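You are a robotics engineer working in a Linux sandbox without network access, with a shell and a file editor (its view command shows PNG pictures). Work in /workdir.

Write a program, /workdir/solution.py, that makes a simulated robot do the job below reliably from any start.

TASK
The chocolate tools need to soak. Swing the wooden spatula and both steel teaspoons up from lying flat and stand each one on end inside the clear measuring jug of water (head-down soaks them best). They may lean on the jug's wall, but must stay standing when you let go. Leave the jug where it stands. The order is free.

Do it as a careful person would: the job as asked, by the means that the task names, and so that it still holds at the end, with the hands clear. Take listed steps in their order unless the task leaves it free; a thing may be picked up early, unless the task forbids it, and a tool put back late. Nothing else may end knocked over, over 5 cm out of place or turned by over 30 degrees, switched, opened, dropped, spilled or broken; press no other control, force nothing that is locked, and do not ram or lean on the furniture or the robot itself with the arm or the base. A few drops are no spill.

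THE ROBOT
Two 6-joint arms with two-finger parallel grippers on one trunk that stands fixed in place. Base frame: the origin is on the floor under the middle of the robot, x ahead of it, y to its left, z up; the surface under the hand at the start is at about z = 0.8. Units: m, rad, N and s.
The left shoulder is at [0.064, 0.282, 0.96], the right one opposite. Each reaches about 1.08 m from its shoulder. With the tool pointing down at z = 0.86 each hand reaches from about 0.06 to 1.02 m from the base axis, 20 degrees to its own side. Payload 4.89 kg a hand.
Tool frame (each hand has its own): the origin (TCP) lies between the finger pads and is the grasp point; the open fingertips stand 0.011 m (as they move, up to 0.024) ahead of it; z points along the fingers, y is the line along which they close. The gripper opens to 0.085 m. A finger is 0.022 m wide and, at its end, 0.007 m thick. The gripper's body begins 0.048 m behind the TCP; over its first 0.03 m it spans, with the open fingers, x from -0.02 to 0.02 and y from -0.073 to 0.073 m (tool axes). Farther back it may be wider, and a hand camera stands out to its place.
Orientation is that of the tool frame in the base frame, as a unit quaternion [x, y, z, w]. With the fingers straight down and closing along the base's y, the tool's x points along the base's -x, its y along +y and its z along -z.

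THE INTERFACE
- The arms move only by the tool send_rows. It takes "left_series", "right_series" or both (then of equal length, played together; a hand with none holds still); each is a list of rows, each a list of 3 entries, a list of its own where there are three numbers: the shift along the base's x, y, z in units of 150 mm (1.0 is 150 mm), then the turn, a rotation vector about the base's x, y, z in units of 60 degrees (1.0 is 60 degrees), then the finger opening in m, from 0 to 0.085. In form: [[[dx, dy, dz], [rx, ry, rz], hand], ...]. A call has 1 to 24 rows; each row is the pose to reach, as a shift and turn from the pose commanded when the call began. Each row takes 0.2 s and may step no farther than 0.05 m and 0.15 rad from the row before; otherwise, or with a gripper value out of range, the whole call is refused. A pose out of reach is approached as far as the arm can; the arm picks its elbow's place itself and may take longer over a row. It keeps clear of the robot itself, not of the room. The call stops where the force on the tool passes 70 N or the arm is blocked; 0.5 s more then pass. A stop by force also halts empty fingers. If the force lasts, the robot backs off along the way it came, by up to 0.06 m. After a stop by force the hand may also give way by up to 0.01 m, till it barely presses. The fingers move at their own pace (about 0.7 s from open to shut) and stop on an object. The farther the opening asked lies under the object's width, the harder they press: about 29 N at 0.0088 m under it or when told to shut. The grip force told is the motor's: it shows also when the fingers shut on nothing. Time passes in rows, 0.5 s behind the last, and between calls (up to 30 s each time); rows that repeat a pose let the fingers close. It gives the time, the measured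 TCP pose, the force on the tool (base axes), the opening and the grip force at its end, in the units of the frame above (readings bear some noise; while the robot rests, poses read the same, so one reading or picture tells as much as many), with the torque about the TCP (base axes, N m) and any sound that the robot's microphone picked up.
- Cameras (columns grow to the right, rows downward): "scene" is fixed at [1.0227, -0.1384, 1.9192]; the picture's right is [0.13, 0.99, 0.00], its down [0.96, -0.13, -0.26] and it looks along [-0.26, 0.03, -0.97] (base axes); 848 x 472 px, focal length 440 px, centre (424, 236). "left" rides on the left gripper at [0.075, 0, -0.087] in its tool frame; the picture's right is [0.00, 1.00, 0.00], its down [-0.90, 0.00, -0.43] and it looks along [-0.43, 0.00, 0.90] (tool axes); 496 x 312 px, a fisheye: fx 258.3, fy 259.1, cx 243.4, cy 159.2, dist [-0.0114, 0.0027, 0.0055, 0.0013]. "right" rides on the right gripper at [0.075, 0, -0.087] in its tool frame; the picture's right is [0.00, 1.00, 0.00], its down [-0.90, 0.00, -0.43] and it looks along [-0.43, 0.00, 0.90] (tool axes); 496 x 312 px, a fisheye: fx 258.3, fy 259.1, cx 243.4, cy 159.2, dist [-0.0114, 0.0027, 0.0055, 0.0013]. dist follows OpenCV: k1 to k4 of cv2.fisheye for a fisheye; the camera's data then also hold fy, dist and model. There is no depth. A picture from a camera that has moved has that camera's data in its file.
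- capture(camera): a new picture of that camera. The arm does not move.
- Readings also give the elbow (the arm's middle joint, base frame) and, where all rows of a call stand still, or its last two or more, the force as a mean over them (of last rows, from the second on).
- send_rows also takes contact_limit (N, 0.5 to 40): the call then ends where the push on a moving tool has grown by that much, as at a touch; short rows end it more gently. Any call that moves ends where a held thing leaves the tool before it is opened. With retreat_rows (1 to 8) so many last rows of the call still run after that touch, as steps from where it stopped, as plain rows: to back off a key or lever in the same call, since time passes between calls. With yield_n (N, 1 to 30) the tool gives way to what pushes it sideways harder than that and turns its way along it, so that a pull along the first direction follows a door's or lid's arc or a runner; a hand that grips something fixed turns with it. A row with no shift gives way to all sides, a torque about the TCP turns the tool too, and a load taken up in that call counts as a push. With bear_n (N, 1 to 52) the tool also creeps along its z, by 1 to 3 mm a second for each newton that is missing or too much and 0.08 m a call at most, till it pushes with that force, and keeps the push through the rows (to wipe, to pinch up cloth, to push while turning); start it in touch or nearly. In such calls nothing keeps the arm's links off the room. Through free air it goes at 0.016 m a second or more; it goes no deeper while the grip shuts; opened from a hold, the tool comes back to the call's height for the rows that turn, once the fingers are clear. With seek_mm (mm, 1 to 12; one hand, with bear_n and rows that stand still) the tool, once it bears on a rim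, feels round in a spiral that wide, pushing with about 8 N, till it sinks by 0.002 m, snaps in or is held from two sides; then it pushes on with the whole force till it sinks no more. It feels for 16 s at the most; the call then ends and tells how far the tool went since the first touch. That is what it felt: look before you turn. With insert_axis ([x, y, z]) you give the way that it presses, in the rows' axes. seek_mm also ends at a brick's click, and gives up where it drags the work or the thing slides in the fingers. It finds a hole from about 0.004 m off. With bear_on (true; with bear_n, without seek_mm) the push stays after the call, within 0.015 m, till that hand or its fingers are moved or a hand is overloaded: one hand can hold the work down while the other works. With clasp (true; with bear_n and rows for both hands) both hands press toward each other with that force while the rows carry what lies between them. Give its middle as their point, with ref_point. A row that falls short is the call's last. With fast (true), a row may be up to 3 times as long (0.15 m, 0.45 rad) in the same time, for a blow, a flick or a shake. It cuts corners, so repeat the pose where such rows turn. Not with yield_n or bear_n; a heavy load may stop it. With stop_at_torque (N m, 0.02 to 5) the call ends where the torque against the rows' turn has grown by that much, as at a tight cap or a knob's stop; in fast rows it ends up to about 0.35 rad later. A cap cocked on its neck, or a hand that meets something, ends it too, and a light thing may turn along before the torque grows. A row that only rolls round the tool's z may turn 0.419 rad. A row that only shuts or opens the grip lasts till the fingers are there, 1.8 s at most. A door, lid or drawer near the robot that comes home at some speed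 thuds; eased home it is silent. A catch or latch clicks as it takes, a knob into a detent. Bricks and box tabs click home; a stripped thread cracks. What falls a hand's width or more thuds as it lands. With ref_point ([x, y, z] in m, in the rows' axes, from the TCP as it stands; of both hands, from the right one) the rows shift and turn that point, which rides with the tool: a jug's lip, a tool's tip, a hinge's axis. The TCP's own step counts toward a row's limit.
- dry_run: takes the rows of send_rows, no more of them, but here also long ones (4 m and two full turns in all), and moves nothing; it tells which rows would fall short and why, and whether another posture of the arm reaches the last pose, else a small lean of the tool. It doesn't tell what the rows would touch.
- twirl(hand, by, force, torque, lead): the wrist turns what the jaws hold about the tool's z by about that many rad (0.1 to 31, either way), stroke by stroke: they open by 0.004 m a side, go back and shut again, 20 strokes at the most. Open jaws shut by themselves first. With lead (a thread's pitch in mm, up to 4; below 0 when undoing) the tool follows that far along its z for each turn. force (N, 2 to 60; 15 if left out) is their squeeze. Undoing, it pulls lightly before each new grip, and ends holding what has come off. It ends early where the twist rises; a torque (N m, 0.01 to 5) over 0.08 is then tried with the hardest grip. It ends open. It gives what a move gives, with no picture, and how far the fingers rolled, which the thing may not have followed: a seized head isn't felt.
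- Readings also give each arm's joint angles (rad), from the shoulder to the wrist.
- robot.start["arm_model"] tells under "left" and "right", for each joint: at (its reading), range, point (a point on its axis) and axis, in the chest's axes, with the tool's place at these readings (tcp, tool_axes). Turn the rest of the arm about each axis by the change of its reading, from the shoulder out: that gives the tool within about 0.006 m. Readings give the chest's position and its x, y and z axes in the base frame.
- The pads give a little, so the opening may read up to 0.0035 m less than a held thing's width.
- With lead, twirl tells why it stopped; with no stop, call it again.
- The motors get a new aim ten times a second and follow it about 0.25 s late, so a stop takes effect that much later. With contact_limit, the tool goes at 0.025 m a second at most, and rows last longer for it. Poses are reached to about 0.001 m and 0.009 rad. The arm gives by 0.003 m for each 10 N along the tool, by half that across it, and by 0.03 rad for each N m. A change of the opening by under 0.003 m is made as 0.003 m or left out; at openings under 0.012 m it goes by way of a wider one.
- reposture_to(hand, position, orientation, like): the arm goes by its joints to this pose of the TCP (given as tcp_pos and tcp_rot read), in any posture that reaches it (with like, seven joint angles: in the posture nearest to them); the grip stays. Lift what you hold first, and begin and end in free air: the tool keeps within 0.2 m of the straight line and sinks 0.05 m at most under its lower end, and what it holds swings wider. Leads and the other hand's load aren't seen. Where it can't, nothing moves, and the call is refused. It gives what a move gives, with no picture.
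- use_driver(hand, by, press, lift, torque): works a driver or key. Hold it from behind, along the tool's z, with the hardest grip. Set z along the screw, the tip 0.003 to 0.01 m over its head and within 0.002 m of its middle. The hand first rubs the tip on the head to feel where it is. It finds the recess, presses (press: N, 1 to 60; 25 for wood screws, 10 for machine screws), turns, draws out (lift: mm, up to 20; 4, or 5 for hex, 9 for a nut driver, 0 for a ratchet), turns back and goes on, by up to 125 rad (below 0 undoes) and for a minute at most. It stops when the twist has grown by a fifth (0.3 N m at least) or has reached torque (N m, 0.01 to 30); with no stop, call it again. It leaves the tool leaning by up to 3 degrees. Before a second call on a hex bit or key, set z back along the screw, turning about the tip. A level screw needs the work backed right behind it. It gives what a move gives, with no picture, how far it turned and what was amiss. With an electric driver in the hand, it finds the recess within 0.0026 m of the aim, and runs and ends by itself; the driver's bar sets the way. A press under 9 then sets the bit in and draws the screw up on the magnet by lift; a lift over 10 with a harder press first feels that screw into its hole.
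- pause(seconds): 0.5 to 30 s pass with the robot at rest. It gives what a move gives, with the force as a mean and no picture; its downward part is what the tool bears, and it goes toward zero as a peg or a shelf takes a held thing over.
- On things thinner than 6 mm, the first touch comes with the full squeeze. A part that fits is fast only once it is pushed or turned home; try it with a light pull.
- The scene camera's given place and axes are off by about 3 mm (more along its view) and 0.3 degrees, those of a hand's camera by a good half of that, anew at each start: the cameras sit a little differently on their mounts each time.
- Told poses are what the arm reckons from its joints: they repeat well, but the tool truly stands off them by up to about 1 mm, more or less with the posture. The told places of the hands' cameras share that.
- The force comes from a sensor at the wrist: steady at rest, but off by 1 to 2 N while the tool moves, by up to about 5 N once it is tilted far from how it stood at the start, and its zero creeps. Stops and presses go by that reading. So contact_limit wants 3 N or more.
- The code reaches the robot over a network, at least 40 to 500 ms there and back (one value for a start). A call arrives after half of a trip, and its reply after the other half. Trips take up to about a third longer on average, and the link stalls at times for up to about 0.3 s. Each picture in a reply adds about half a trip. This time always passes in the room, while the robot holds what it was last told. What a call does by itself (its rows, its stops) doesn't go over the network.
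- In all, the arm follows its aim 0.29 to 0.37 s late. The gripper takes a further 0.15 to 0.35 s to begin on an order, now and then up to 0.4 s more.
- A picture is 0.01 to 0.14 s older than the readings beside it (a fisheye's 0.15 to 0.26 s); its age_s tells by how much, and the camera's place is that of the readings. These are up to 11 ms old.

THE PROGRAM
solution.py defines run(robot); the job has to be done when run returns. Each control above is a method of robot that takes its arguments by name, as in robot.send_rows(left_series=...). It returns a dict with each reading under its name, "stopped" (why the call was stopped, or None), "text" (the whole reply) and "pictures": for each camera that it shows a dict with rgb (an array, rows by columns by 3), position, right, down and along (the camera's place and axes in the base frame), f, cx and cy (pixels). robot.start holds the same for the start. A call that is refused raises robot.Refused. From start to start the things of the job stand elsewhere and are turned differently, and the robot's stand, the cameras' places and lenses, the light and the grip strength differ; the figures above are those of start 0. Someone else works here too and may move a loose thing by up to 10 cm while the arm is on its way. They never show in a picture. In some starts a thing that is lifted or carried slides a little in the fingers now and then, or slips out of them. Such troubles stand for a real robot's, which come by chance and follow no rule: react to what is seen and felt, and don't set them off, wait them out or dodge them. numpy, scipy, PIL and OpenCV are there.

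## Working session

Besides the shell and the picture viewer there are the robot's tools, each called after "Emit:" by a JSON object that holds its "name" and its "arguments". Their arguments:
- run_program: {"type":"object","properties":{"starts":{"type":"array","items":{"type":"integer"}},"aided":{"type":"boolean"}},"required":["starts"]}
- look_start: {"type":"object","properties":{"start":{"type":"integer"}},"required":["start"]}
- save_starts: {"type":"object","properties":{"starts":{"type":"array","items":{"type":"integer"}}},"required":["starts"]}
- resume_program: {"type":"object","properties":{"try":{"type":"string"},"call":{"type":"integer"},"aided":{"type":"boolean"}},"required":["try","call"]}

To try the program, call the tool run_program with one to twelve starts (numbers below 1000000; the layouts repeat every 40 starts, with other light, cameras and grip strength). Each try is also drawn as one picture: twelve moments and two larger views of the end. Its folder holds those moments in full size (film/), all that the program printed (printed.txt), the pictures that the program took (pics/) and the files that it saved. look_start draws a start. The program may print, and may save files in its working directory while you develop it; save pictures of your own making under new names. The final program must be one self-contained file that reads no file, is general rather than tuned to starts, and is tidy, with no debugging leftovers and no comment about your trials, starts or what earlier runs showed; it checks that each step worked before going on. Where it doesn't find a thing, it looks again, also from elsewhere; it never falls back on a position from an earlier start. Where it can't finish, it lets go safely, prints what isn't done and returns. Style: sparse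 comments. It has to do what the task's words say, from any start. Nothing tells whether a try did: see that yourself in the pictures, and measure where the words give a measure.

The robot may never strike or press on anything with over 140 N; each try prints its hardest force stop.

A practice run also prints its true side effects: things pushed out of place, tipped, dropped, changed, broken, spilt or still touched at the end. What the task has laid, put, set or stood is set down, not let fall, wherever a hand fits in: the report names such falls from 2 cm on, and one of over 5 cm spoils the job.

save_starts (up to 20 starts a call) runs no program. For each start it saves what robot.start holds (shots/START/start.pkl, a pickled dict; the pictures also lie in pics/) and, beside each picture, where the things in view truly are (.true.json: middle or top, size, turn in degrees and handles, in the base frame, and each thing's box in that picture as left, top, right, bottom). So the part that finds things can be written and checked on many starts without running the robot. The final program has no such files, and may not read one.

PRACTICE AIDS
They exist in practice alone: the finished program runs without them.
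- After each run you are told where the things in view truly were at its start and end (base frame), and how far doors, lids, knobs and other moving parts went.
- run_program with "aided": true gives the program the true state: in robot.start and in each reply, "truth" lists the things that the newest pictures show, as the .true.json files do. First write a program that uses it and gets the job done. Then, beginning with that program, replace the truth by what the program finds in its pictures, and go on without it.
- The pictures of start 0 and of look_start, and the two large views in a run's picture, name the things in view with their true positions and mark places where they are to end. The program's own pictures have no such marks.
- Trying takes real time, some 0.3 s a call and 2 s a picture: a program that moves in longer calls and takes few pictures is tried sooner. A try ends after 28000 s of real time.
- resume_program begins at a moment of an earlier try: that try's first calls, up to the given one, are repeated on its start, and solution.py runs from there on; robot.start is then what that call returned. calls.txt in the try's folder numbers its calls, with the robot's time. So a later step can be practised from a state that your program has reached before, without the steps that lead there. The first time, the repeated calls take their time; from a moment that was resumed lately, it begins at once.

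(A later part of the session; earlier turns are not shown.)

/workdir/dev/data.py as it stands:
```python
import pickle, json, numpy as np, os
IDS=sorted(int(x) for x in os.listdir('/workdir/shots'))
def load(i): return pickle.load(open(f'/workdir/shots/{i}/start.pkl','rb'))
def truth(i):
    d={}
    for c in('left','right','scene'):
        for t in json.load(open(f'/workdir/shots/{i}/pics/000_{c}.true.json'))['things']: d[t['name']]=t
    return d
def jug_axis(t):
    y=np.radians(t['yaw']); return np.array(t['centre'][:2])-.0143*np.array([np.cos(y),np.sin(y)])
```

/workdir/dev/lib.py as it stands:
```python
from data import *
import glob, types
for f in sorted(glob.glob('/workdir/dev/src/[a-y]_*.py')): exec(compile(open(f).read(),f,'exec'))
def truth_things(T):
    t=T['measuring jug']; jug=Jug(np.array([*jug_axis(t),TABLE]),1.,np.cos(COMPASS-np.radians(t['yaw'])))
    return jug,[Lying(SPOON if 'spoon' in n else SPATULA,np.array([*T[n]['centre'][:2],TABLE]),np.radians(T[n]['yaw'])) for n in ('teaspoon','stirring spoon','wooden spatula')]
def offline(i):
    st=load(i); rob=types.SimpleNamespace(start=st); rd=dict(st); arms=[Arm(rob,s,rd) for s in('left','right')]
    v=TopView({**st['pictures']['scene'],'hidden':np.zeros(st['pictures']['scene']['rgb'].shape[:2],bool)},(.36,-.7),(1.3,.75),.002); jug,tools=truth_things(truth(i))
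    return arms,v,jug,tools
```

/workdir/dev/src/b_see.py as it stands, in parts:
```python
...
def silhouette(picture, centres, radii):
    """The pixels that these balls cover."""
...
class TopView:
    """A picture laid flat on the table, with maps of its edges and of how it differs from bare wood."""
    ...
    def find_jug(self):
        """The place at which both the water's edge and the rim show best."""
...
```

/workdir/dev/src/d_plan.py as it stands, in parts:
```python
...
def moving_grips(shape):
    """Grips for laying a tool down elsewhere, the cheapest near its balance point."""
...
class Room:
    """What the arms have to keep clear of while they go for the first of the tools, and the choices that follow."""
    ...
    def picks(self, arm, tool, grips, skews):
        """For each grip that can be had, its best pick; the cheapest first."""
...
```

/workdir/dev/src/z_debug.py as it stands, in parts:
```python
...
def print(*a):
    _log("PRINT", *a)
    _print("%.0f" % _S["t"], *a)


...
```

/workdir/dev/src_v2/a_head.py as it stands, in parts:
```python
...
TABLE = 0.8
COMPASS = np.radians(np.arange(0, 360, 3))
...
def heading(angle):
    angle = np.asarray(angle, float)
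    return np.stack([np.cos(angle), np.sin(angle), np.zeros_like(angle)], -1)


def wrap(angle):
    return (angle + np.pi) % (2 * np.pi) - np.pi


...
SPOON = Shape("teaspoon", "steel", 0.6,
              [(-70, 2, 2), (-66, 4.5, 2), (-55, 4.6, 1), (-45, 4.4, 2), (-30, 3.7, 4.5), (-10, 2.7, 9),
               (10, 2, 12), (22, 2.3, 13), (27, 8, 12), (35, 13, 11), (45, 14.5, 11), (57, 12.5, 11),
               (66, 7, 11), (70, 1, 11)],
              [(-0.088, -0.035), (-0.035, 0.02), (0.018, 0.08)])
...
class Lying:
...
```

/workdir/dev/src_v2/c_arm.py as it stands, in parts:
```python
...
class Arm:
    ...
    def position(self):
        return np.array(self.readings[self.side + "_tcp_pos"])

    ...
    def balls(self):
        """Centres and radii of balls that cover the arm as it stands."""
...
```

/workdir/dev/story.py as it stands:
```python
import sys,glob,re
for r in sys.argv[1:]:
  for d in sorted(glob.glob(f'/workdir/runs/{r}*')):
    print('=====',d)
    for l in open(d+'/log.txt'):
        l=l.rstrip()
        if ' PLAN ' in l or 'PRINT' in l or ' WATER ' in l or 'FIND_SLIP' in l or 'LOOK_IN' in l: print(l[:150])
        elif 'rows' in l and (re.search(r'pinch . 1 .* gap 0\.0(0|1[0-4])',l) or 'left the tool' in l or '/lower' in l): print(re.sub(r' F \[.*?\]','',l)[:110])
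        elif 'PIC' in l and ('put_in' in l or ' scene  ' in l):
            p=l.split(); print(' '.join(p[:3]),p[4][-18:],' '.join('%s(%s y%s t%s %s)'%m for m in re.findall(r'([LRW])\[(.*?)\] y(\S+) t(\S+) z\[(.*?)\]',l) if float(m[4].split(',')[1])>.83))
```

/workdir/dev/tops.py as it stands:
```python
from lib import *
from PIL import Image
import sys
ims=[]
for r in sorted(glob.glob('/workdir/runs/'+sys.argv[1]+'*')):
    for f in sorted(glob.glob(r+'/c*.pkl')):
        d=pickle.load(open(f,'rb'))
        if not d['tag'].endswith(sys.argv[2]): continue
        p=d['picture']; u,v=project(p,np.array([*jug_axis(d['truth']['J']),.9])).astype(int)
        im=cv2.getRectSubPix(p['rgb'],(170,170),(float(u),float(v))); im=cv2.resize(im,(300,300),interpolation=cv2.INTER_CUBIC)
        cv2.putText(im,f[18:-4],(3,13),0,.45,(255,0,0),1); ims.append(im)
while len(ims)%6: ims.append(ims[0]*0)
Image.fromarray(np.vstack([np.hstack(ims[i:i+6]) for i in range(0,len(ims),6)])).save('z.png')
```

```bash
cd /workdir; python dev/story.py 012_start19 012_start9 012_start12 | cut -c1-170; grep -h "left the tool\|rolled" runs/01[12]*/log.txt | grep -v "row 3" | cut -c1-170
```

```text
===== /workdir/runs/012_start19
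   8.6 PLAN [pick(right u0.003 tilt-40 rev0 skew30 c2.88), teaspoon(0.734 -0.400 y240 s1.00)] 8.2s
  32.4   rows pick_up/pinch r 1 [1.0427, -0.1149, 0.8257] gap 0.0032
  39.9   rows lay_down r 4 [0.7282, -0.4099, 0.858] gap 0.0 stopped in row 4 (right hand): the held thing left
  39.9 PRINT Trying again: the right hand did not arrive (stopped in row 4 (right hand): the held thing left the tool; the commanded pose is now the m
  48.1 PLAN [pick(left u-0.003 tilt0 rev0 skew0 c0.04), teaspoon(0.734 0.160 y260 s1.00)] 1.5s
  70.9   rows pick_up/pinch l 1 [0.8841, 0.1662, 0.8246] gap 0.0064
  75.4   rows lay_down/go l 14 [0.8143, 0.1646, 0.9241] gap 0.0 stopped in row 7 (left hand): the held thing l
  75.4 PRINT Trying again: the left hand did not arrive (stopped in row 7 (left hand): the held thing left the tool; the commanded pose is now the mea
  81.9 PLAN [pick(left u-0.003 tilt0 rev0 skew0 c0.04), teaspoon(0.734 0.160 y260 s1.00)] 1.5s
 104.2   rows pick_up/pinch l 1 [0.865, 0.1688, 0.8246] gap 0.0064
 119.0 PLAN [pick(left u-0.033 tilt56 rev0 skew0 c0.00), None] 0.1s
 133.0   rows pick_up/pinch l 1 [0.7428, 0.2052, 0.8227] gap 0.008
141.4 PIC 9 put_in/look_at_jug L(0.752, 0.003, 1.057 y150 t68 0.989, 1.124)
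 141.4 FIND_SLIP [-0.004, 0.072] 0.0s
 150.1   rows put_in/lower l 8 [0.7562, -0.0912, 0.9375] gap 0.0076
 154.8   rows put_in/lower l 24 [0.7562, -0.0907, 0.916] gap 0.0076 TOUCH
155.8 PIC 10 put_in/lower L(0.765, -0.096, 0.873 y151 t83 0.803, 0.943)
 155.8 WATER 0.630 0.0s
163.8 PIC 11 let_go/look_at_jug L(0.77, -0.1, 0.872 y146 t78 0.802, 0.942)
 169.7 PLAN [pick(right u-0.033 tilt51 rev0 skew0 c0.19), None] 0.0s
 189.1   rows pick_up/pinch r 1 [0.7216, -0.3556, 0.8238] gap 0.0088
 191.7 PRINT Trying again: the teaspoon has rolled in the fingers
 192.1   rows clear_hands/withdraw/lay_down/go r 2 [0.7218, -0.3554, 0.9243] gap 0.0 stopped in row 1 (right h
 192.1 PRINT Backing off: the right hand did not arrive (stopped in row 1 (right hand): the held thing left the tool; the commanded pose is now the me
 199.3 PLAN [pick(right u-0.003 tilt0 rev0 skew0 c0.04), teaspoon(0.734 -0.520 y240 s1.00)] 1.0s
 219.7   rows pick_up/pinch r 1 [0.7613, -0.382, 0.824] gap 0.0068
 222.3   rows pick_up/pinch r 3 [0.7609, -0.3818, 0.9238] gap 0.0 stopped in row 3 (right hand): the held thin
 222.3 PRINT Trying again: the right hand did not arrive (stopped in row 3 (right hand): the held thing left the tool; the commanded pose is now the m
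 228.0 PLAN [pick(right u-0.003 tilt0 rev0 skew0 c0.04), teaspoon(0.734 -0.520 y240 s1.00)] 1.2s
 249.8   rows pick_up/pinch r 1 [0.7758, -0.3598, 0.8241] gap 0.0068
 252.4   rows pick_up/pinch r 3 [0.7752, -0.3599, 0.9242] gap 0.0 stopped in row 3 (right hand): the held thin
 252.4 PRINT Trying again: the right hand did not arrive (stopped in row 3 (right hand): the held thing left the tool; the commanded pose is now the m
 258.3 PLAN [pick(right u-0.003 tilt0 rev0 skew0 c0.04), teaspoon(0.734 -0.520 y240 s1.00)] 1.2s
 279.1   rows pick_up/pinch r 1 [0.7883, -0.3428, 0.824] gap 0.0068
 283.8   rows lay_down/go r 6 [0.7351, -0.5176, 0.9245] gap 0.0 stopped in row 6 (right hand): the held thing 
 283.8 PRINT Trying again: the right hand did not arrive (stopped in row 6 (right hand): the held thing left the tool; the commanded pose is now the m
 290.4 PLAN [pick(right u-0.033 tilt51 rev0 skew0 c0.00), None] 0.0s
 311.6   rows pick_up/pinch r 1 [0.778, -0.4381, 0.8236] gap 0.0088
318.4 PIC 22 put_in/look_at_jug L(0.77, -0.1, 0.872 y146 t78 0.802, 0.942) R(0.819, -0.124, 1.049 y-90 t117 0.983, 1.114)
 318.4 FIND_SLIP [0.004, 0.222] 0.0s
 327.0   rows put_in/lower r 8 [0.7392, -0.0602, 0.9463] gap 0.0088
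 331.8   rows put_in/lower r 24 [0.7396, -0.0599, 0.923] gap 0.0088 TOUCH
332.9 PIC 23 put_in/lower L(0.77, -0.1, 0.872 y146 t78 0.802, 0.942) R(0.74, -0.06, 0.872 y-89 t105 0.803, 0.942)
 332.9 WATER 0.551 0.0s
341.3 PIC 24 let_go/look_at_jug L(0.77, -0.1, 0.872 y146 t78 0.802, 0.942) R(0.74, -0.051, 0.87 y-90 t113 0.802, 0.937)
 347.5 PLAN [pick(right u-0.035 tilt50 rev0 skew10 c0.07), None] 0.0s
 372.2   rows pick_up/pinch r 1 [0.6801, 0.3516, 0.8243] gap 0.012
 373.4   rows pick_up/pinch r 3 [0.68, 0.3516, 0.8531] gap 0.0 stopped in row 3 (right hand): the held thing l
 373.4 PRINT Trying again: the right hand did not arrive (stopped in row 3 (right hand): the held thing left the tool; the commanded pose is now the m
 386.1 PLAN [pick(right u-0.035 tilt50 rev0 skew0 c0.02), None] 0.0s
 409.4   rows pick_up/pinch r 1 [0.6786, 0.3544, 0.8236] gap 0.012
419.9 PIC 29 put_in/look_at_jug L(0.77, -0.1, 0.872 y146 t78 0.802, 0.942) R(0.74, -0.051, 0.87 y-90 t113 0.802, 0.937) W(0.664, -0.031, 1.102 y-150 t63 0.965, 1.238)
 419.9 FIND_SLIP [-0.002, 0.055] 0.0s
 429.1   rows put_in/lower r 8 [0.6772, -0.1163, 1.0116] gap 0.0116
 432.3   rows put_in/lower r 23 [0.6765, -0.1166, 0.999] gap 0.0116 TOUCH
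433.3 PIC 30 put_in/lower L(0.77, -0.1, 0.872 y146 t78 0.802, 0.942) R(0.74, -0.051, 0.87 y-90 t113 0.802, 0.937) W(0.696, -0.105, 0.952 y30 t97 0.803, 1.1)
 433.3 WATER 0.453 0.0s
438.9 PIC 31 put_in/let_go L(0.77, -0.1, 0.872 y146 t78 0.802, 0.942) R(0.74, -0.051, 0.87 y-90 t113 0.802, 0.937) W(0.694, -0.107, 0.951 y31 t98 0.803, 1.1)
 442.5 PRINT The spatula and both teaspoons stand in the jug.
442.5 PIC 32 L[0.77, L(0.77, -0.1, 0.872 y146 t78 0.802, 0.942) R(0.74, -0.051, 0.87 y-90 t113 0.802, 0.937) W(0.694, -0.107, 0.951 y31 t98 0.803, 1.1)
===== /workdir/runs/012_start9
   9.6 PLAN [pick(right u0.003 tilt-15 rev0 skew0 c0.11), teaspoon(0.734 -0.440 y240 s1.00)] 6.3s
  31.3 PRINT Trying again: missed the teaspoon
  39.9 PLAN [pick(right u-0.003 tilt0 rev0 skew0 c0.04), teaspoon(0.734 -0.440 y240 s1.00)] 1.3s
  62.1   rows pick_up/pinch r 1 [0.8982, -0.2263, 0.8244] gap 0.0064
  76.2 PLAN [pick(right u-0.033 tilt56 rev0 skew0 c0.00), None] 0.0s
  90.3   rows pick_up/pinch r 1 [0.7589, -0.4, 0.8227] gap 0.008
97.5 PIC 7 put_in/look_at_jug R(0.756, -0.184, 1.053 y-171 t64 0.987, 1.119)
  97.5 FIND_SLIP [-0.0, -0.001] 0.0s
 106.4   rows put_in/lower r 8 [0.7948, -0.0967, 0.9392] gap 0.008
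 111.3   rows put_in/lower r 24 [0.7944, -0.0966, 0.9168] gap 0.008 TOUCH
112.3 PIC 8 put_in/lower R(0.806, -0.095, 0.873 y-169 t84 0.803, 0.943)
 112.3 WATER 0.736 0.0s
121.0 PIC 9 let_go/look_at_jug R(0.814, -0.093, 0.872 y-168 t77 0.802, 0.942)
 126.3 PLAN [pick(left u0.003 tilt-40 rev0 skew0 c0.27), teaspoon(0.664 0.120 y80 s1.00)] 1.6s
 149.8   rows pick_up/pinch l 1 [1.0235, 0.1154, 0.826] gap 0.0064
 165.9 PLAN [pick(right u-0.033 tilt56 rev0 skew0 c0.00), None] 0.0s
 187.1   rows pick_up/pinch r 1 [0.6564, 0.0776, 0.8227] gap 0.008
199.6 PIC 13 put_in/look_at_jug L(0.724, -0.168, 1.055 y-60 t67 0.988, 1.123) R(0.814, -0.093, 0.872 y-168 t77 0.802, 0.942)
 199.6 FIND_SLIP [-0.004, 0.005] 0.0s
 208.3   rows put_in/lower r 8 [0.7734, -0.0825, 0.9368] gap 0.008
 212.6   rows put_in/lower r 24 [0.7737, -0.0823, 0.9169] gap 0.008 TOUCH
213.8 PIC 14 put_in/lower L(0.768, -0.072, 0.873 y-58 t86 0.803, 0.944) R(0.814, -0.093, 0.872 y-168 t77 0.802, 0.942)
 213.8 WATER 0.652 0.0s
222.4 PIC 15 let_go/look_at_jug L(0.756, -0.063, 0.871 y-40 t76 0.8, 0.941) R(0.814, -0.093, 0.872 y-168 t77 0.802, 0.942)
 230.4 PLAN [pick(left u-0.035 tilt30 rev0 skew0 c0.33), None] 0.0s
 249.1   rows pick_up/pinch l 1 [0.7144, 0.2807, 0.8268] gap 0.012
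 250.6   rows pick_up/pinch l 3 [0.7136, 0.2807, 0.8565] gap 0.0 stopped in row 3 (left hand): the held thing 
 250.6 PRINT Trying again: the left hand did not arrive (stopped in row 3 (left hand): the held thing left the tool; the commanded pose is now the mea
 257.8 PLAN [pick(left u-0.035 tilt30 rev0 skew0 c0.33), None] 0.0s
 276.3   rows pick_up/pinch l 1 [0.7131, 0.2801, 0.8269] gap 0.0115
 280.4   rows put_in/look_at_jug/go l 24 [0.7118, 0.2433, 0.9471] gap 0.0 stopped in row 5 (left hand): the he
 280.4 PRINT Trying again: the left hand did not arrive (stopped in row 5 (left hand): the held thing left the tool; the commanded pose is now the mea
 286.4 PLAN [pick(left u-0.035 tilt30 rev0 skew0 c0.33), None] 0.0s
 305.1   rows pick_up/pinch l 1 [0.7172, 0.2667, 0.8269] gap 0.012
316.6 PIC 22 put_in/look_at_jug L(0.756, -0.063, 0.871 y-40 t76 0.8, 0.941) R(0.814, -0.093, 0.872 y-168 t77 0.802, 0.942) W(0.711, -0.042, 1.068 y80 t48 0.951, 1.184)
 316.6 FIND_SLIP [-0.001, 0.17] 0.0s
 326.0   rows put_in/lower l 8 [0.7787, -0.1313, 1.0117] gap 0.0115
 329.8   rows put_in/lower l 23 [0.7788, -0.131, 0.9951] gap 0.0115 TOUCH
330.9 PIC 23 put_in/lower L(0.756, -0.063, 0.871 y-40 t76 0.8, 0.941) R(0.814, -0.093, 0.872 y-168 t77 0.802, 0.942) W(0.779, -0.147, 0.951 y89 t82 0.803, 1.1)
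 330.9 WATER 0.180 0.0s
336.5 PIC 24 put_in/let_go L(0.756, -0.063, 0.871 y-40 t76 0.8, 0.941) R(0.814, -0.093, 0.872 y-168 t77 0.802, 0.942) W(0.779, -0.147, 0.951 y89 t82 0.803, 1.1)
 341.7 PRINT The spatula and both teaspoons stand in the jug.
341.7 PIC 25 L[0.756, L(0.756, -0.063, 0.871 y-40 t76 0.8, 0.941) R(0.814, -0.093, 0.872 y-168 t77 0.802, 0.942) W(0.779, -0.147, 0.951 y89 t82 0.803, 1.1)
===== /workdir/runs/012_start12
   9.7 PLAN [pick(right u-0.012 tilt-25 rev1 skew30 c1.28), teaspoon(0.680 -0.240 y340 s1.00)] 7.7s
  37.5 PRINT Trying again: missed the teaspoon
  47.9 PLAN [pick(right u-0.003 tilt-25 rev1 skew0 c0.24), teaspoon(0.680 -0.240 y340 s1.00)] 1.6s
  73.0   rows pick_up/pinch r 1 [0.9361, -0.131, 0.8265] gap 0.0063
  90.3 PLAN [pick(right u-0.033 tilt56 rev0 skew0 c0.00), None] 0.1s
 112.2   rows pick_up/pinch r 1 [0.6383, -0.2254, 0.8224] gap 0.0081
123.1 PIC 7 put_in/look_at_jug R(0.648, -0.148, 1.052 y-159 t65 0.985, 1.118)
 123.1 FIND_SLIP [0.0, -0.003] 0.0s
 133.1   rows put_in/lower r 8 [0.6728, -0.0533, 0.9407] gap 0.0081
 137.8   rows put_in/lower r 24 [0.6724, -0.0537, 0.9198] gap 0.0081 TOUCH
139.2 PIC 8 put_in/lower R(0.682, -0.05, 0.873 y-159 t84 0.803, 0.943)
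 139.2 WATER 0.658 0.0s
150.5 PIC 9 let_go/look_at_jug R(0.69, -0.046, 0.872 y-153 t78 0.802, 0.942)
 156.9 PLAN [pick(left u-0.012 tilt-32 rev1 skew0 c0.30), teaspoon(0.680 0.120 y0 s1.00)] 1.2s
 184.3   rows pick_up/pinch l 1 [1.0425, 0.2129, 0.8264] gap 0.0067
 202.0 PLAN [pick(right u-0.033 tilt56 rev0 skew0 c0.00), None] 0.1s
 229.8   rows pick_up/pinch r 1 [0.6312, 0.1201, 0.8227] gap 0.0081
238.5 PIC 13 put_in/look_at_jug L(0.734, -0.022, 1.051 y-41 t65 0.985, 1.117) R(0.69, -0.046, 0.872 y-153 t78 0.802, 0.942)
 238.5 FIND_SLIP [0.001, -0.023] 0.0s
 248.6   rows put_in/lower r 8 [0.6448, -0.0482, 0.9407] gap 0.0081
 253.1   rows put_in/lower r 24 [0.6449, -0.0483, 0.9215] gap 0.0081 TOUCH
254.6 PIC 14 put_in/lower L(0.636, -0.04, 0.873 y-40 t86 0.803, 0.944) R(0.689, -0.046, 0.872 y-152 t78 0.801, 0.942)
 254.6 WATER 0.596 0.0s
265.3 PIC 15 let_go/look_at_jug L(0.629, -0.034, 0.872 y-40 t78 0.802, 0.942) R(0.689, -0.046, 0.872 y-152 t78 0.801, 0.942)
 275.3 PLAN [pick(left u-0.035 tilt50 rev0 skew-10 c0.07), None] 0.0s
 297.9   rows pick_up/pinch l 1 [0.6231, 0.3037, 0.8246] gap 0.0118
312.5 PIC 18 put_in/look_at_jug L(0.629, -0.034, 0.872 y-40 t78 0.802, 0.942) R(0.689, -0.046, 0.872 y-152 t78 0.801, 0.942) W(0.586, -0.01, 1.107 y81 t59 0.975, 1.24)
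 312.5 FIND_SLIP [-0.003, 0.005] 0.0s
 322.6   rows put_in/lower l 8 [0.6495, -0.0945, 1.0149] gap 0.0115
 326.8   rows put_in/lower l 24 [0.6505, -0.0955, 0.998] gap 0.0115 TOUCH
328.3 PIC 19 put_in/lower L(0.629, -0.034, 0.872 y-40 t78 0.802, 0.942) R(0.689, -0.046, 0.872 y-152 t78 0.801, 0.942) W(0.648, -0.106, 0.951 y83 t81 0.802, 1.099)
 328.3 WATER 0.346 0.0s
335.9 PIC 20 put_in/let_go L(0.629, -0.034, 0.872 y-40 t78 0.802, 0.942) R(0.689, -0.046, 0.872 y-152 t78 0.801, 0.942) W(0.648, -0.108, 0.95 y82 t79 0.802, 1.098)
 342.2 PRINT The spatula and both teaspoons stand in the jug.
342.2 PIC 21 L[0.629, L(0.629, -0.034, 0.872 y-40 t78 0.802, 0.942) R(0.689, -0.046, 0.872 y-152 t78 0.801, 0.942) W(0.648, -0.108, 0.95 y82 t79 0.802, 1.098)
 567.1 PRINT Trying again: the teaspoon has rolled in the fingers
 627.3 PRINT Trying again: the teaspoon has rolled in the fingers
 698.0 PRINT Trying again: the teaspoon has rolled in the fingers
 842.7   rows pick_up/pinch l 3 [0.9436, 0.267, 0.8604] gap 0.0 F [0.4, -0.6, 0.0] stopped in row 1 (left hand): the held thing left the tool; the commanded pose is now t
 842.7 PRINT Trying again: the left hand did not arrive (stopped in row 1 (left hand): the held thing left the tool; the commanded pose is now the measured one)
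 924.1 PRINT Trying again: the teaspoon has rolled in the fingers
 227.9   rows lay_down/go l 5 [0.6872, 0.0804, 0.925] gap 0.0 F [0.1, 0.0, -0.3] stopped in row 5 (left hand): the held thing left the tool; the commanded pose is now the
 227.9 PRINT Trying again: the left hand did not arrive (stopped in row 5 (left hand): the held thing left the tool; the commanded pose is now the measured one)
 274.6 PRINT Trying again: the teaspoon has rolled in the fingers
 208.1 PRINT Trying again: the teaspoon has rolled in the fingers
  39.9   rows lay_down r 4 [0.7282, -0.4099, 0.858] gap 0.0 F [-0.5, -0.1, -0.5] stopped in row 4 (right hand): the held thing left the tool; the commanded pose is now th
  39.9 PRINT Trying again: the right hand did not arrive (stopped in row 4 (right hand): the held thing left the tool; the commanded pose is now the measured one)
  75.4   rows lay_down/go l 14 [0.8143, 0.1646, 0.9241] gap 0.0 F [0.0, 0.2, 0.2] stopped in row 7 (left hand): the held thing left the tool; the commanded pose is now th
  75.4 PRINT Trying again: the left hand did not arrive (stopped in row 7 (left hand): the held thing left the tool; the commanded pose is now the measured one)
 191.7 PRINT Trying again: the teaspoon has rolled in the fingers
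 192.1   rows clear_hands/withdraw/lay_down/go r 2 [0.7218, -0.3554, 0.9243] gap 0.0 F [0.8, 1.0, -0.6] stopped in row 1 (right hand): the held thing left the tool; the c
 192.1 PRINT Backing off: the right hand did not arrive (stopped in row 1 (right hand): the held thing left the tool; the commanded pose is now the measured one)
 283.8   rows lay_down/go r 6 [0.7351, -0.5176, 0.9245] gap 0.0 F [0.5, 0.5, -0.1] stopped in row 6 (right hand): the held thing left the tool; the commanded pose is now 
 283.8 PRINT Trying again: the right hand did not arrive (stopped in row 6 (right hand): the held thing left the tool; the commanded pose is now the measured one)
 106.9 PRINT Trying again: the teaspoon has rolled in the fingers
 314.7 PRINT Trying again: the teaspoon has rolled in the fingers
 168.3   rows put_in/look_at_jug/go l 24 [0.6566, 0.0591, 1.024] gap 0.0 F [-0.7, 0.9, -0.4] stopped in row 16 (left hand): the held thing left the tool; the commanded po
 168.3 PRINT Trying again: the left hand did not arrive (stopped in row 16 (left hand): the held thing left the tool; the commanded pose is now the measured one)
 377.2 PRINT Trying again: the teaspoon has rolled in the fingers
 387.4   rows clear_hands/withdraw/lay_down/go l 24 [0.7583, 0.1637, 0.9494] gap 0.0 F [-2.5, -3.3, 0.8] stopped in row 24 (left hand): the held thing left the tool; the 
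 387.4 PRINT Backing off: the left hand did not arrive (stopped in row 24 (left hand): the held thing left the tool; the commanded pose is now the measured one)
 280.4   rows put_in/look_at_jug/go l 24 [0.7118, 0.2433, 0.9471] gap 0.0 F [-0.6, 0.6, -0.6] stopped in row 5 (left hand): the held thing left the tool; the commanded po
 280.4 PRINT Trying again: the left hand did not arrive (stopped in row 5 (left hand): the held thing left the tool; the commanded pose is now the measured one)
```

```bash
cd /workdir/dev; export OMP_NUM_THREADS=1 OPENBLAS_NUM_THREADS=1; cat > t5.py <<'E'
from lib import *
import re
arms,v,jug,tools=offline(1)
print([a.base for a in arms])
for i in range(20):
    a,v2,j,t=offline(i)
    print(i,a[0].base.round(3),[round(min(np.linalg.norm((x.position-b.base)[:2]) for b in a),3) for x in t], [round(np.linalg.norm(x.position[:2]),3) for x in t])
jug.position=np.array([.7,.6,.8])
room=Room(v,jug,[],[]); room.to_solid=room.to_solid*0+1; room.to_speck=room.to_speck*0+1
for r in (.95,1.0,1.03,1.06,1.09,1.12):
    out=[]
    for yaw in range(0,181,20):
        arm=arms[1]; p=np.array([*(arm.base+r*heading(.1))[:2],.8])
        pk=room.picks(arm,Lying(SPOON,p,np.radians(yaw)+.1),moving_grips(SPOON),range(-50,51,10))
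        out.append('%5.1f'%pk[0].cost if pk else '    -')
    print(r,' '.join(out))
E
python t5.py
```

```text
[array([0.06  , 0.4202, 0.96  ]), array([ 0.06  , -0.4198,  0.96  ])]
0 [0.06 0.42 0.96] [np.float64(1.036), np.float64(0.98), np.float64(0.732)] [np.float64(1.096), np.float64(1.013), np.float64(0.752)]
1 [0.06 0.42 0.96] [np.float64(0.923), np.float64(1.051), np.float64(0.697)] [np.float64(0.954), np.float64(1.096), np.float64(0.804)]
2 [0.06 0.42 0.96] [np.float64(0.991), np.float64(0.95), np.float64(0.72)] [np.float64(1.029), np.float64(0.983), np.float64(0.778)]
3 [0.06 0.42 0.96] [np.float64(1.024), np.float64(0.797), np.float64(0.562)] [np.float64(1.062), np.float64(0.907), np.float64(0.752)]
4 [0.06 0.42 0.96] [np.float64(0.956), np.float64(0.819), np.float64(0.666)] [np.float64(1.017), np.float64(0.849), np.float64(0.683)]
5 [0.06 0.42 0.96] [np.float64(0.948), np.float64(0.951), np.float64(0.643)] [np.float64(0.973), np.float64(0.995), np.float64(0.723)]
6 [0.06 0.42 0.96] [np.float64(1.006), np.float64(0.968), np.float64(0.6)] [np.float64(1.04), np.float64(1.003), np.float64(0.578)]
7 [0.06 0.42 0.96] [np.float64(0.866), np.float64(0.923), np.float64(0.665)] [np.float64(0.928), np.float64(0.939), np.float64(0.697)]
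8 [0.06 0.42 0.96] [np.float64(1.012), np.float64(1.042), np.float64(0.792)] [np.float64(1.081), np.float64(1.066), np.float64(0.83)]
9 [0.06 0.42 0.96] [np.float64(0.925), np.float64(1.018), np.float64(0.69)] [np.float64(0.987), np.float64(1.037), np.float64(0.767)]
10 [0.06 0.42 0.96] [np.float64(1.03), np.float64(0.98), np.float64(0.748)] [np.float64(1.048), np.float64(1.053), np.float64(0.774)]
11 [0.06 0.42 0.96] [np.float64(0.924), np.float64(0.957), np.float64(0.71)] [np.float64(0.977), np.float64(0.961), np.float64(0.756)]
12 [0.06 0.42 0.96] [np.float64(0.989), np.float64(1.017), np.float64(0.619)] [np.float64(1.008), np.float64(1.077), np.float64(0.722)]
13 [0.06 0.42 0.96] [np.float64(1.059), np.float64(0.863), np.float64(0.696)] [np.float64(1.142), np.float64(0.876), np.float64(0.732)]
14 [0.06 0.42 0.96] [np.float64(0.83), np.float64(0.908), np.float64(0.593)] [np.float64(0.879), np.float64(0.906), np.float64(0.728)]
15 [0.06 0.42 0.96] [np.float64(0.975), np.float64(0.805), np.float64(0.599)] [np.float64(1.011), np.float64(0.835), np.float64(0.605)]
16 [0.06 0.42 0.96] [np.float64(0.878), np.float64(1.073), np.float64(0.743)] [np.float64(0.959), np.float64(1.089), np.float64(0.735)]
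17 [0.06 0.42 0.96] [np.float64(0.929), np.float64(0.997), np.float64(0.693)] [np.float64(0.979), np.float64(1.051), np.float64(0.797)]
18 [0.06 0.42 0.96] [np.float64(0.947), np.float64(0.877), np.float64(0.661)] [np.float64(0.955), np.float64(0.922), np.float64(0.69)]
19 [0.06 0.42 0.96] [np.float64(1.038), np.float64(0.861), np.float64(0.674)] [np.float64(1.058), np.float64(0.898), np.float64(0.812)]
0.95   0.2   0.2   0.2   0.3   0.5   0.5   0.2   0.2   0.2   0.2
1.0   0.2   0.2   0.3   0.4   0.8   1.0   0.5   0.3   0.2   0.2
1.03   0.3   0.3   0.4   0.7   1.2   1.6   0.8   0.4   0.3   0.3
1.06   0.5   0.5   0.6   1.1   1.9     -   1.9   1.0   0.8   0.5
1.09   0.8   0.7   1.1   1.8     -     -     -     -     -     -
1.12   2.0   2.0   2.8     -     -     -     -     -     -     -
```

```bash
cd /workdir/dev; export OMP_NUM_THREADS=1 OPENBLAS_NUM_THREADS=1; cat > t6.py <<'E'
from lib import *
def hid(d):
    rob=types.SimpleNamespace(start=d['start']); return {**d['picture'],'hidden':np.any([silhouette(d['picture'],*Arm(rob,s,d['readings']).balls()) for s in('left','right')],0)}
if __name__=='__main__':
  for r in sorted(glob.glob('/workdir/runs/01[12]*')):
    out=[]; votes=0; first=True
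    for f in sorted(glob.glob(r+'/c*.pkl')):
        d=pickle.load(open(f,'rb'))
        if not(d['tag'].endswith('look_at_jug') or first): continue
        t=d['truth']['J']; ax=np.array([*jug_axis(t),TABLE])
        v=TopView(hid(d),(.36,-.7),(1.3,.75),.002) if first else TopView(hid(d),ax-.22,ax+.22,.001); first=False
        j=v.find_jug(); votes=votes+j.votes
        e=lambda vv:np.degrees(wrap(COMPASS[vv.argmax()]-np.radians(t['yaw'])))
        out.append('%4.0f/%-4.0f%.0fmm'%(e(j.votes),e(votes),1000*np.linalg.norm(j.position-ax)))
        if len(out)>6: break
    print(r[14:].ljust(12),' |'.join(out))
E
python t6.py
```

```text
011_start1      1/1   2mm |   1/1   4mm |   1/1   0mm |   1/1   1mm | -47/1   4mm |   1/1   4mm |  -5/1   3mm
011_start2      0/0   3mm |   0/0   3mm |   0/0   3mm |   0/0   3mm |  -3/0   2mm |   0/0   2mm |  75/0   4mm
011_start3      2/2   10mm |  -4/-1  3mm |  35/-1  3mm |  -1/-1  3mm |  -1/-1  5mm |   2/-1  4mm |  -1/-1  5mm
011_start4      2/2   3mm |  -1/-1  1mm |  62/2   1mm |  50/2   2mm |  -1/-1  1mm |  -1/-1  1mm |  47/-1  1mm
011_start5     -1/-1  1mm |   8/-1  3mm | -25/2   4mm | 173/2   3mm |  -1/-1  3mm |  -1/-1  3mm |   8/-1  4mm
011_start6      3/3   3mm |   0/0   3mm |   0/0   3mm |   0/0   3mm |  -3/0   1mm |   0/0   1mm |   0/0   1mm
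011_start7      1/1   9mm |  31/166 2mm | 127/-1522mm |  -2/-2  1mm |  -2/-2  1mm |  -2/-2  1mm | 163/-2  1mm
011_start8      0/0   3mm |   0/0   0mm |   0/0   1mm |   0/0   1mm |-108/0   3mm |   0/0   2mm |   0/0   1mm
012_start1      1/1   2mm |   4/1   4mm |  88/1   4mm |   1/1   3mm | -11/1   2mm |   1/1   2mm |   1/1   1mm
012_start10     2/2   11mm |-178/2   2mm |-178/-1781mm |-178/-1782mm |-178/-1782mm |-178/-1782mm |-178/-1782mm
012_start11    -2/-2  6mm | -17/-2  1mm |  13/-2  1mm |  25/-2  2mm |-101/-2  2mm |-161/-2  2mm |-131/-2  3mm
012_start12    -1/-1  2mm |  56/-1  3mm |  -4/-1  3mm |  62/-1  2mm |-109/-1  3mm |  -1/-1  3mm |  -1/-1  2mm
012_start13    -1/-1  7mm |   8/2   2mm | 140/2   1mm |   8/2   3mm |  -1/-1  1mm |  -1/-1  1mm |   2/-1  1mm
012_start14     3/3   9mm |   0/0   1mm |   0/0   2mm |   0/0   3mm | -87/0   2mm | 153/0   2mm | -66/0   2mm
012_start16    -1/-1  10mm |  92/-1  5mm |  -1/-1  5mm |  92/92  4mm |  -1/-1  2mm |  -1/-1  3mm |  -1/-1  3mm
012_start19    -2/-2  2mm |   1/-2  1mm |   1/1   2mm |   1/1   1mm |   1/1   2mm |   1/1   2mm |   1/1   2mm
012_start2      0/0   3mm |   0/0   3mm |   0/0   3mm |   0/0   3mm |   0/0   3mm |  -3/0   2mm |-153/0   4mm
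012_start4      2/2   3mm |  -1/-1  2mm |  -1/-1  1mm |  -1/-1  1mm | -73/-1  1mm |  -1/-1  1mm |  71/-1  2mm
012_start6      3/3   3mm |   0/0   2mm | 126/0   3mm |   0/0   3mm |  -9/0   1mm |   0/0   1mm |   0/0   0mm
012_start9     -2/-2  7mm | -77/-74 5mm |  73/166 5mm | -56/-53 5mm | -80/31  3mm |   1/-53 2mm |  67/-77 2mm
```

```bash
cd /workdir/dev; export OMP_NUM_THREADS=1 OPENBLAS_NUM_THREADS=1; python tops.py 012 let_go/look_at_jug; cp z.png z2.png; python - <<'E'
import pickle,glob,numpy as np,cv2
from PIL import Image
ims=[]
for f in sorted(glob.glob('/workdir/runs/01[12]*/c*.pkl')):
    d=pickle.load(open(f,'rb'))
    if d['tag']=='put_in/let_go':
        im=cv2.resize(d['picture']['rgb'],None,fx=.75,fy=.75,interpolation=cv2.INTER_AREA); cv2.putText(im,f[14:-4],(3,13),0,.45,(255,0,0),1); ims.append(im)
while len(ims)%5: ims.append(ims[0]*0)
Image.fromarray(np.vstack([np.hstack(ims[i:i+5]) for i in range(0,len(ims),5)])).save('z.png')
E
```

```text
(no output)
```

View /workdir/dev/z2.png

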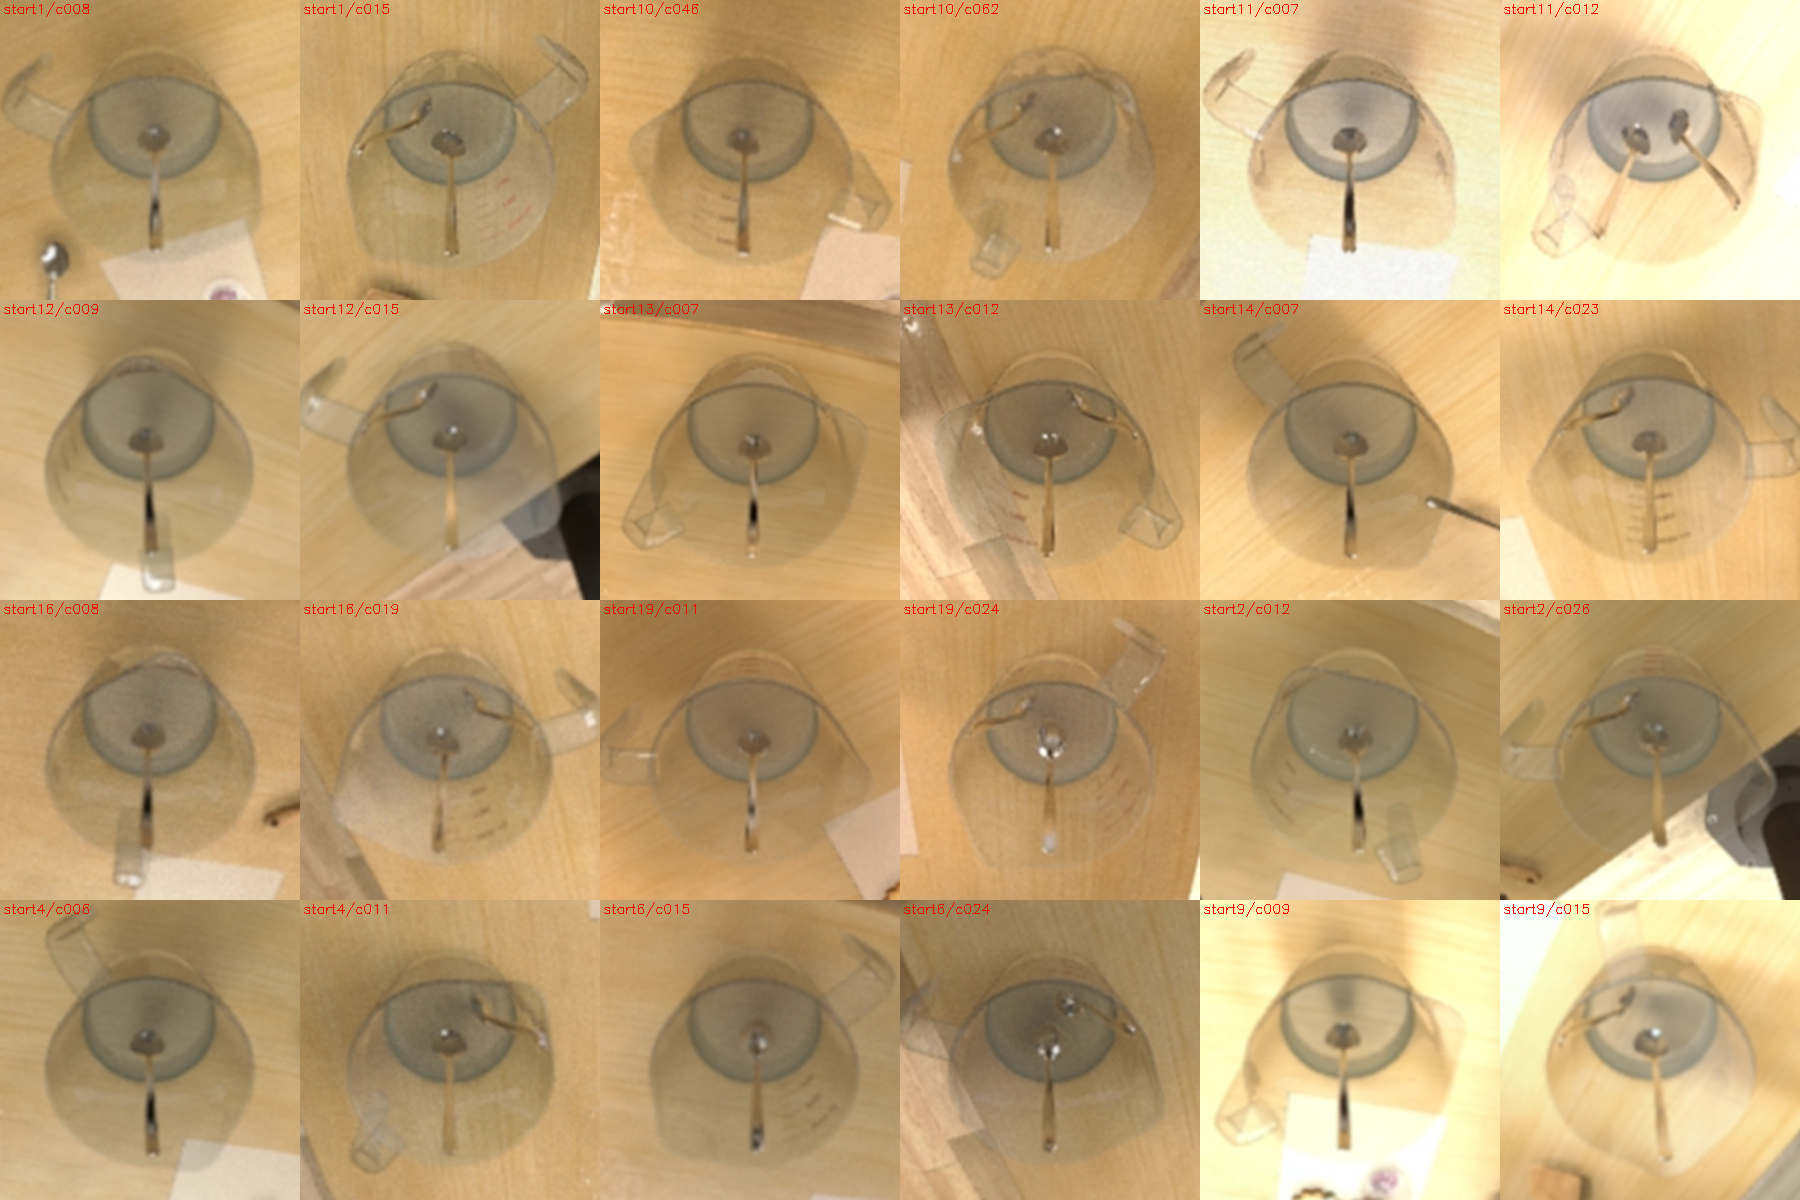

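View /workdir/dev/z.png

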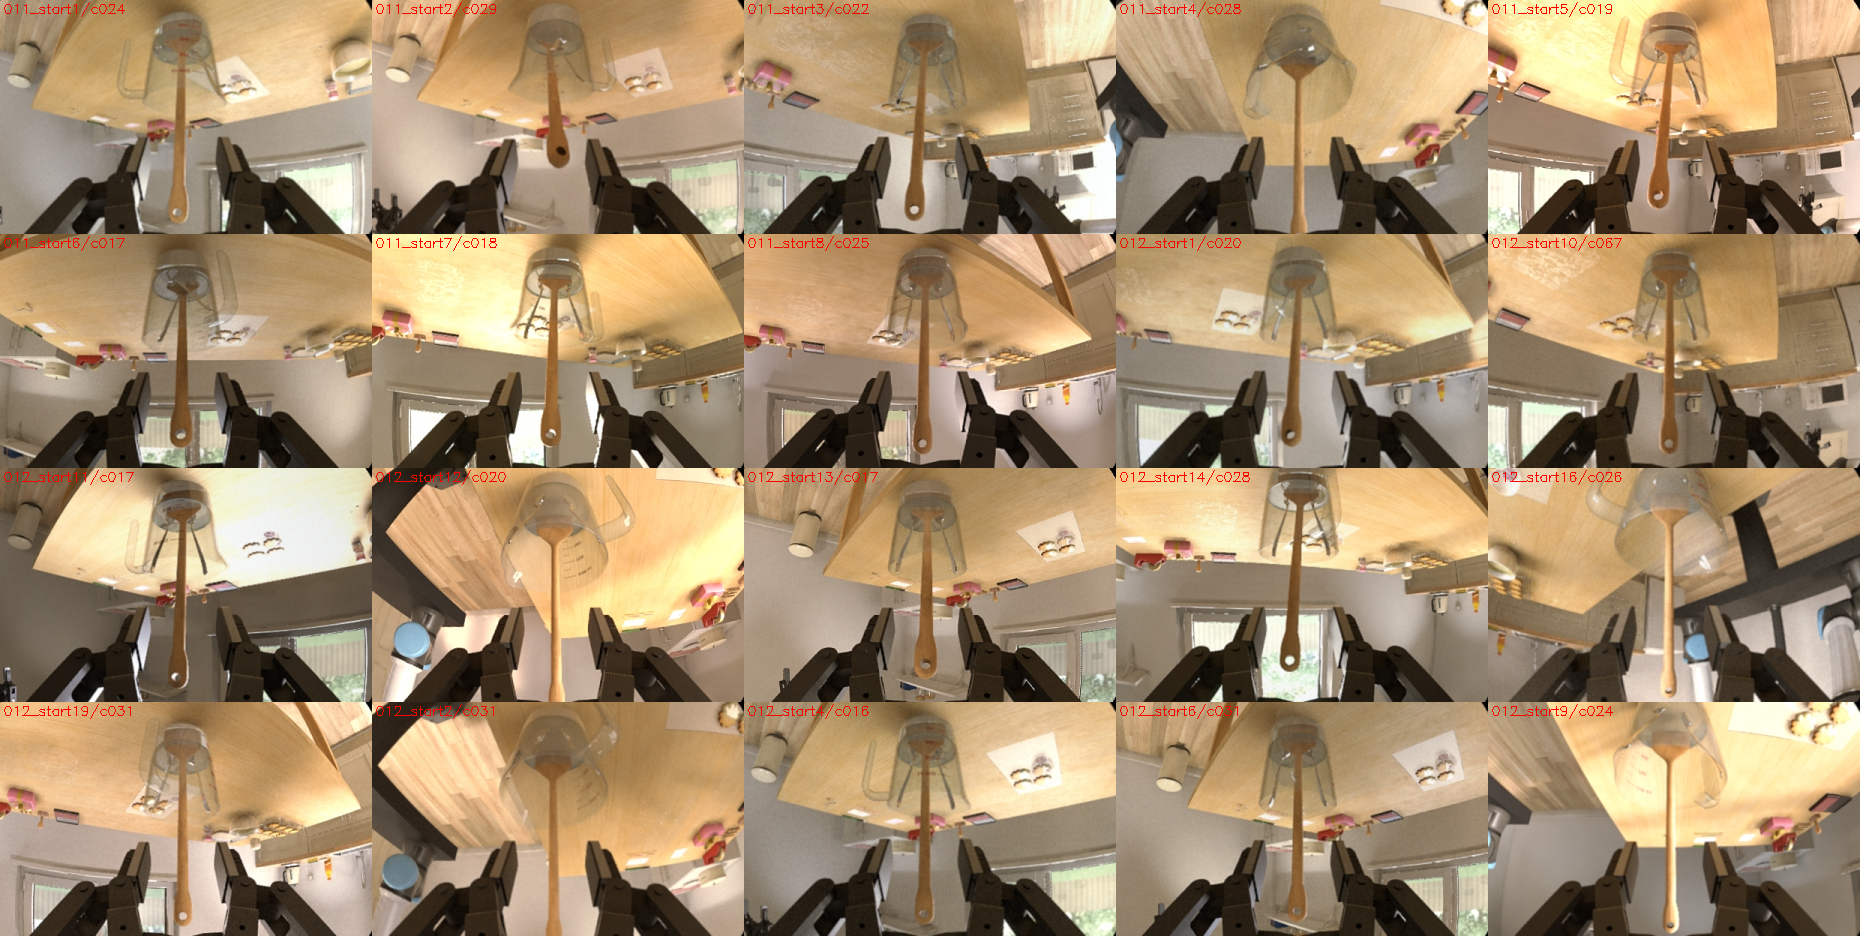

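```bash
cd /workdir/dev; export OMP_NUM_THREADS=1 OPENBLAS_NUM_THREADS=1; cat > t7.py <<'E'
from lib import *
import re
for r in sorted(glob.glob('/workdir/runs/'+(sys.argv[1] if len(sys.argv)>1 else '01[12]')+'*')):
    ds=[pickle.load(open(f,'rb')) for f in sorted(glob.glob(r+'/c*.pkl'))]
    for a,b in zip(ds,ds[1:]):
        if a['tag']=='put_in/lower' and a['extra'][1]=='spatula' and 'let_go' in b['tag']:
            s=a['extra'][0]; R=Rotation.from_quat(a['readings'][s+'_tcp_rot']).as_matrix(); out=[]
            J=jug_axis(a['truth']['J'])
            for d in (a,b,ds[-1]):
                t=d['truth']['W']; c=np.array(t['centre']); ax=(c-t['handles'][0]); ax/=np.linalg.norm(ax); side=np.arctan2(-ax[1],-ax[0]) if d is a else side
                tip=c+.1485*ax; e=heading(side)[:2]
                out.append('lean %4.1f foot %3.0f %3.0f'%(np.degrees(np.arccos(-ax[2])),1000*(tip[:2]-J)@e,1000*(tip[:2]-J)@[-e[1],e[0]]))
            print(r[14:].ljust(12),'z%.2f'%R[2,2],'spout%4.0f'%np.degrees(wrap(side-np.radians(a['truth']['J']['yaw'])+np.pi)),' | '.join(out),'F',a['readings'][s+'_wrist_force'],a['readings'][s+'_gripper_force'])
E
sed -i '1a import sys' t7.py; python t7.py
```

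```text
011_start1   z-0.66 spout 102 lean  9.5 foot  20  -3 | lean 12.3 foot  19  -4 | lean 12.3 foot  19  -4 F [-0.1, 1.8, -0.9] 20.9
011_start2   z-0.66 spout -84 lean 19.6 foot -11   2 | lean 32.6 foot -39  14 | lean 32.6 foot -39  14 F [-1.7, -2.6, 3.0] 28.5
011_start3   z-0.66 spout -19 lean  8.3 foot  25   1 | lean 16.2 foot  15   0 | lean 16.2 foot  15   0 F [2.0, -0.6, 0.6] 37.8
011_start4   z-0.85 spout-130 lean  2.8 foot  36  -1 | lean  6.5 foot  33   0 | lean  6.5 foot  33   0 F [1.3, 0.3, 0.1] 37.1
011_start5   z-0.65 spout 135 lean  9.7 foot  18  -5 | lean 23.0 foot  -9  -7 | lean 23.0 foot  -9  -7 F [-1.3, 1.7, 0.1] 27.4
011_start6   z-0.65 spout-141 lean 19.0 foot -12  -1 | lean 26.1 foot -19  -1 | lean 26.1 foot -19  -1 F [-0.2, 2.8, -0.8] 36.2
011_start7   z-0.65 spout -60 lean  9.7 foot  18   1 | lean 21.5 foot  -6  -2 | lean 21.5 foot  -6  -2 F [0.2, -1.1, -0.8] 32.3
011_start8   z-0.66 spout  52 lean 10.1 foot  17  -4 | lean 14.5 foot  14  -1 | lean 14.5 foot  14  -1 F [0.4, -1.1, 0.5] 30.4
012_start1   z-0.64 spout 173 lean 10.1 foot  22  -4 | lean 22.9 foot -10  -4 | lean 22.9 foot -10  -4 F [-1.9, 1.4, 0.7] 21.4
012_start10  z-0.66 spout -19 lean  7.5 foot  31   1 | lean  9.6 foot  31   1 | lean  9.6 foot  31   1 F [-0.7, 1.9, 1.8] 26.1
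012_start11  z-0.65 spout  75 lean  9.5 foot  23  -6 | lean 16.3 foot   9  -5 | lean 16.3 foot   9  -5 F [-1.6, 0.6, 0.8] 34.6
012_start12  z-0.86 spout  59 lean  9.5 foot  24  -3 | lean 11.5 foot  21  -1 | lean 11.5 foot  21  -1 F [0.3, 0.2, -0.4] 35.9
012_start13  z-0.65 spout   5 lean  9.2 foot  20  -4 | lean 23.9 foot  -1   0 | lean 23.9 foot  -1   0 F [0.3, 0.4, -1.7] 23.1
012_start14  z-0.52 spout-156 lean  8.0 foot  25   0 | lean 21.8 foot  -6  -7 | lean 21.8 foot  -6  -7 F [-3.8, -1.3, -0.7] 38.8
012_start16  z-0.77 spout -46 lean  7.9 foot  25  -5 | lean 11.3 foot  22  -4 | lean 11.3 foot  22  -4 F [-3.5, 1.8, 0.0] 33.4
012_start19  z-0.70 spout 158 lean  6.9 foot  30  -6 | lean  8.3 foot  29  -2 | lean  8.3 foot  29  -2 F [0.3, 0.3, -2.6] 36.9
012_start2   z-0.87 spout  38 lean  7.5 foot  27  -3 | lean 10.3 foot  25  -3 | lean 10.3 foot  25  -3 F [-1.0, -0.9, -0.7] 28.2
012_start4   z-0.66 spout  99 lean  9.9 foot  21   3 | lean 11.9 foot  20   2 | lean 11.9 foot  20   2 F [1.4, 0.0, -0.6] 37.2
012_start6   z-0.66 spout 170 lean  9.9 foot  21  -2 | lean 12.6 foot  18  -2 | lean 12.6 foot  18  -2 F [-0.5, 0.4, -0.4] 36.6
012_start9   z-0.76 spout 139 lean  8.4 foot  29  -2 | lean  8.4 foot  29  -2 | lean  8.4 foot  29  -2 F [-1.0, 0.2, -1.0] 32.8
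```

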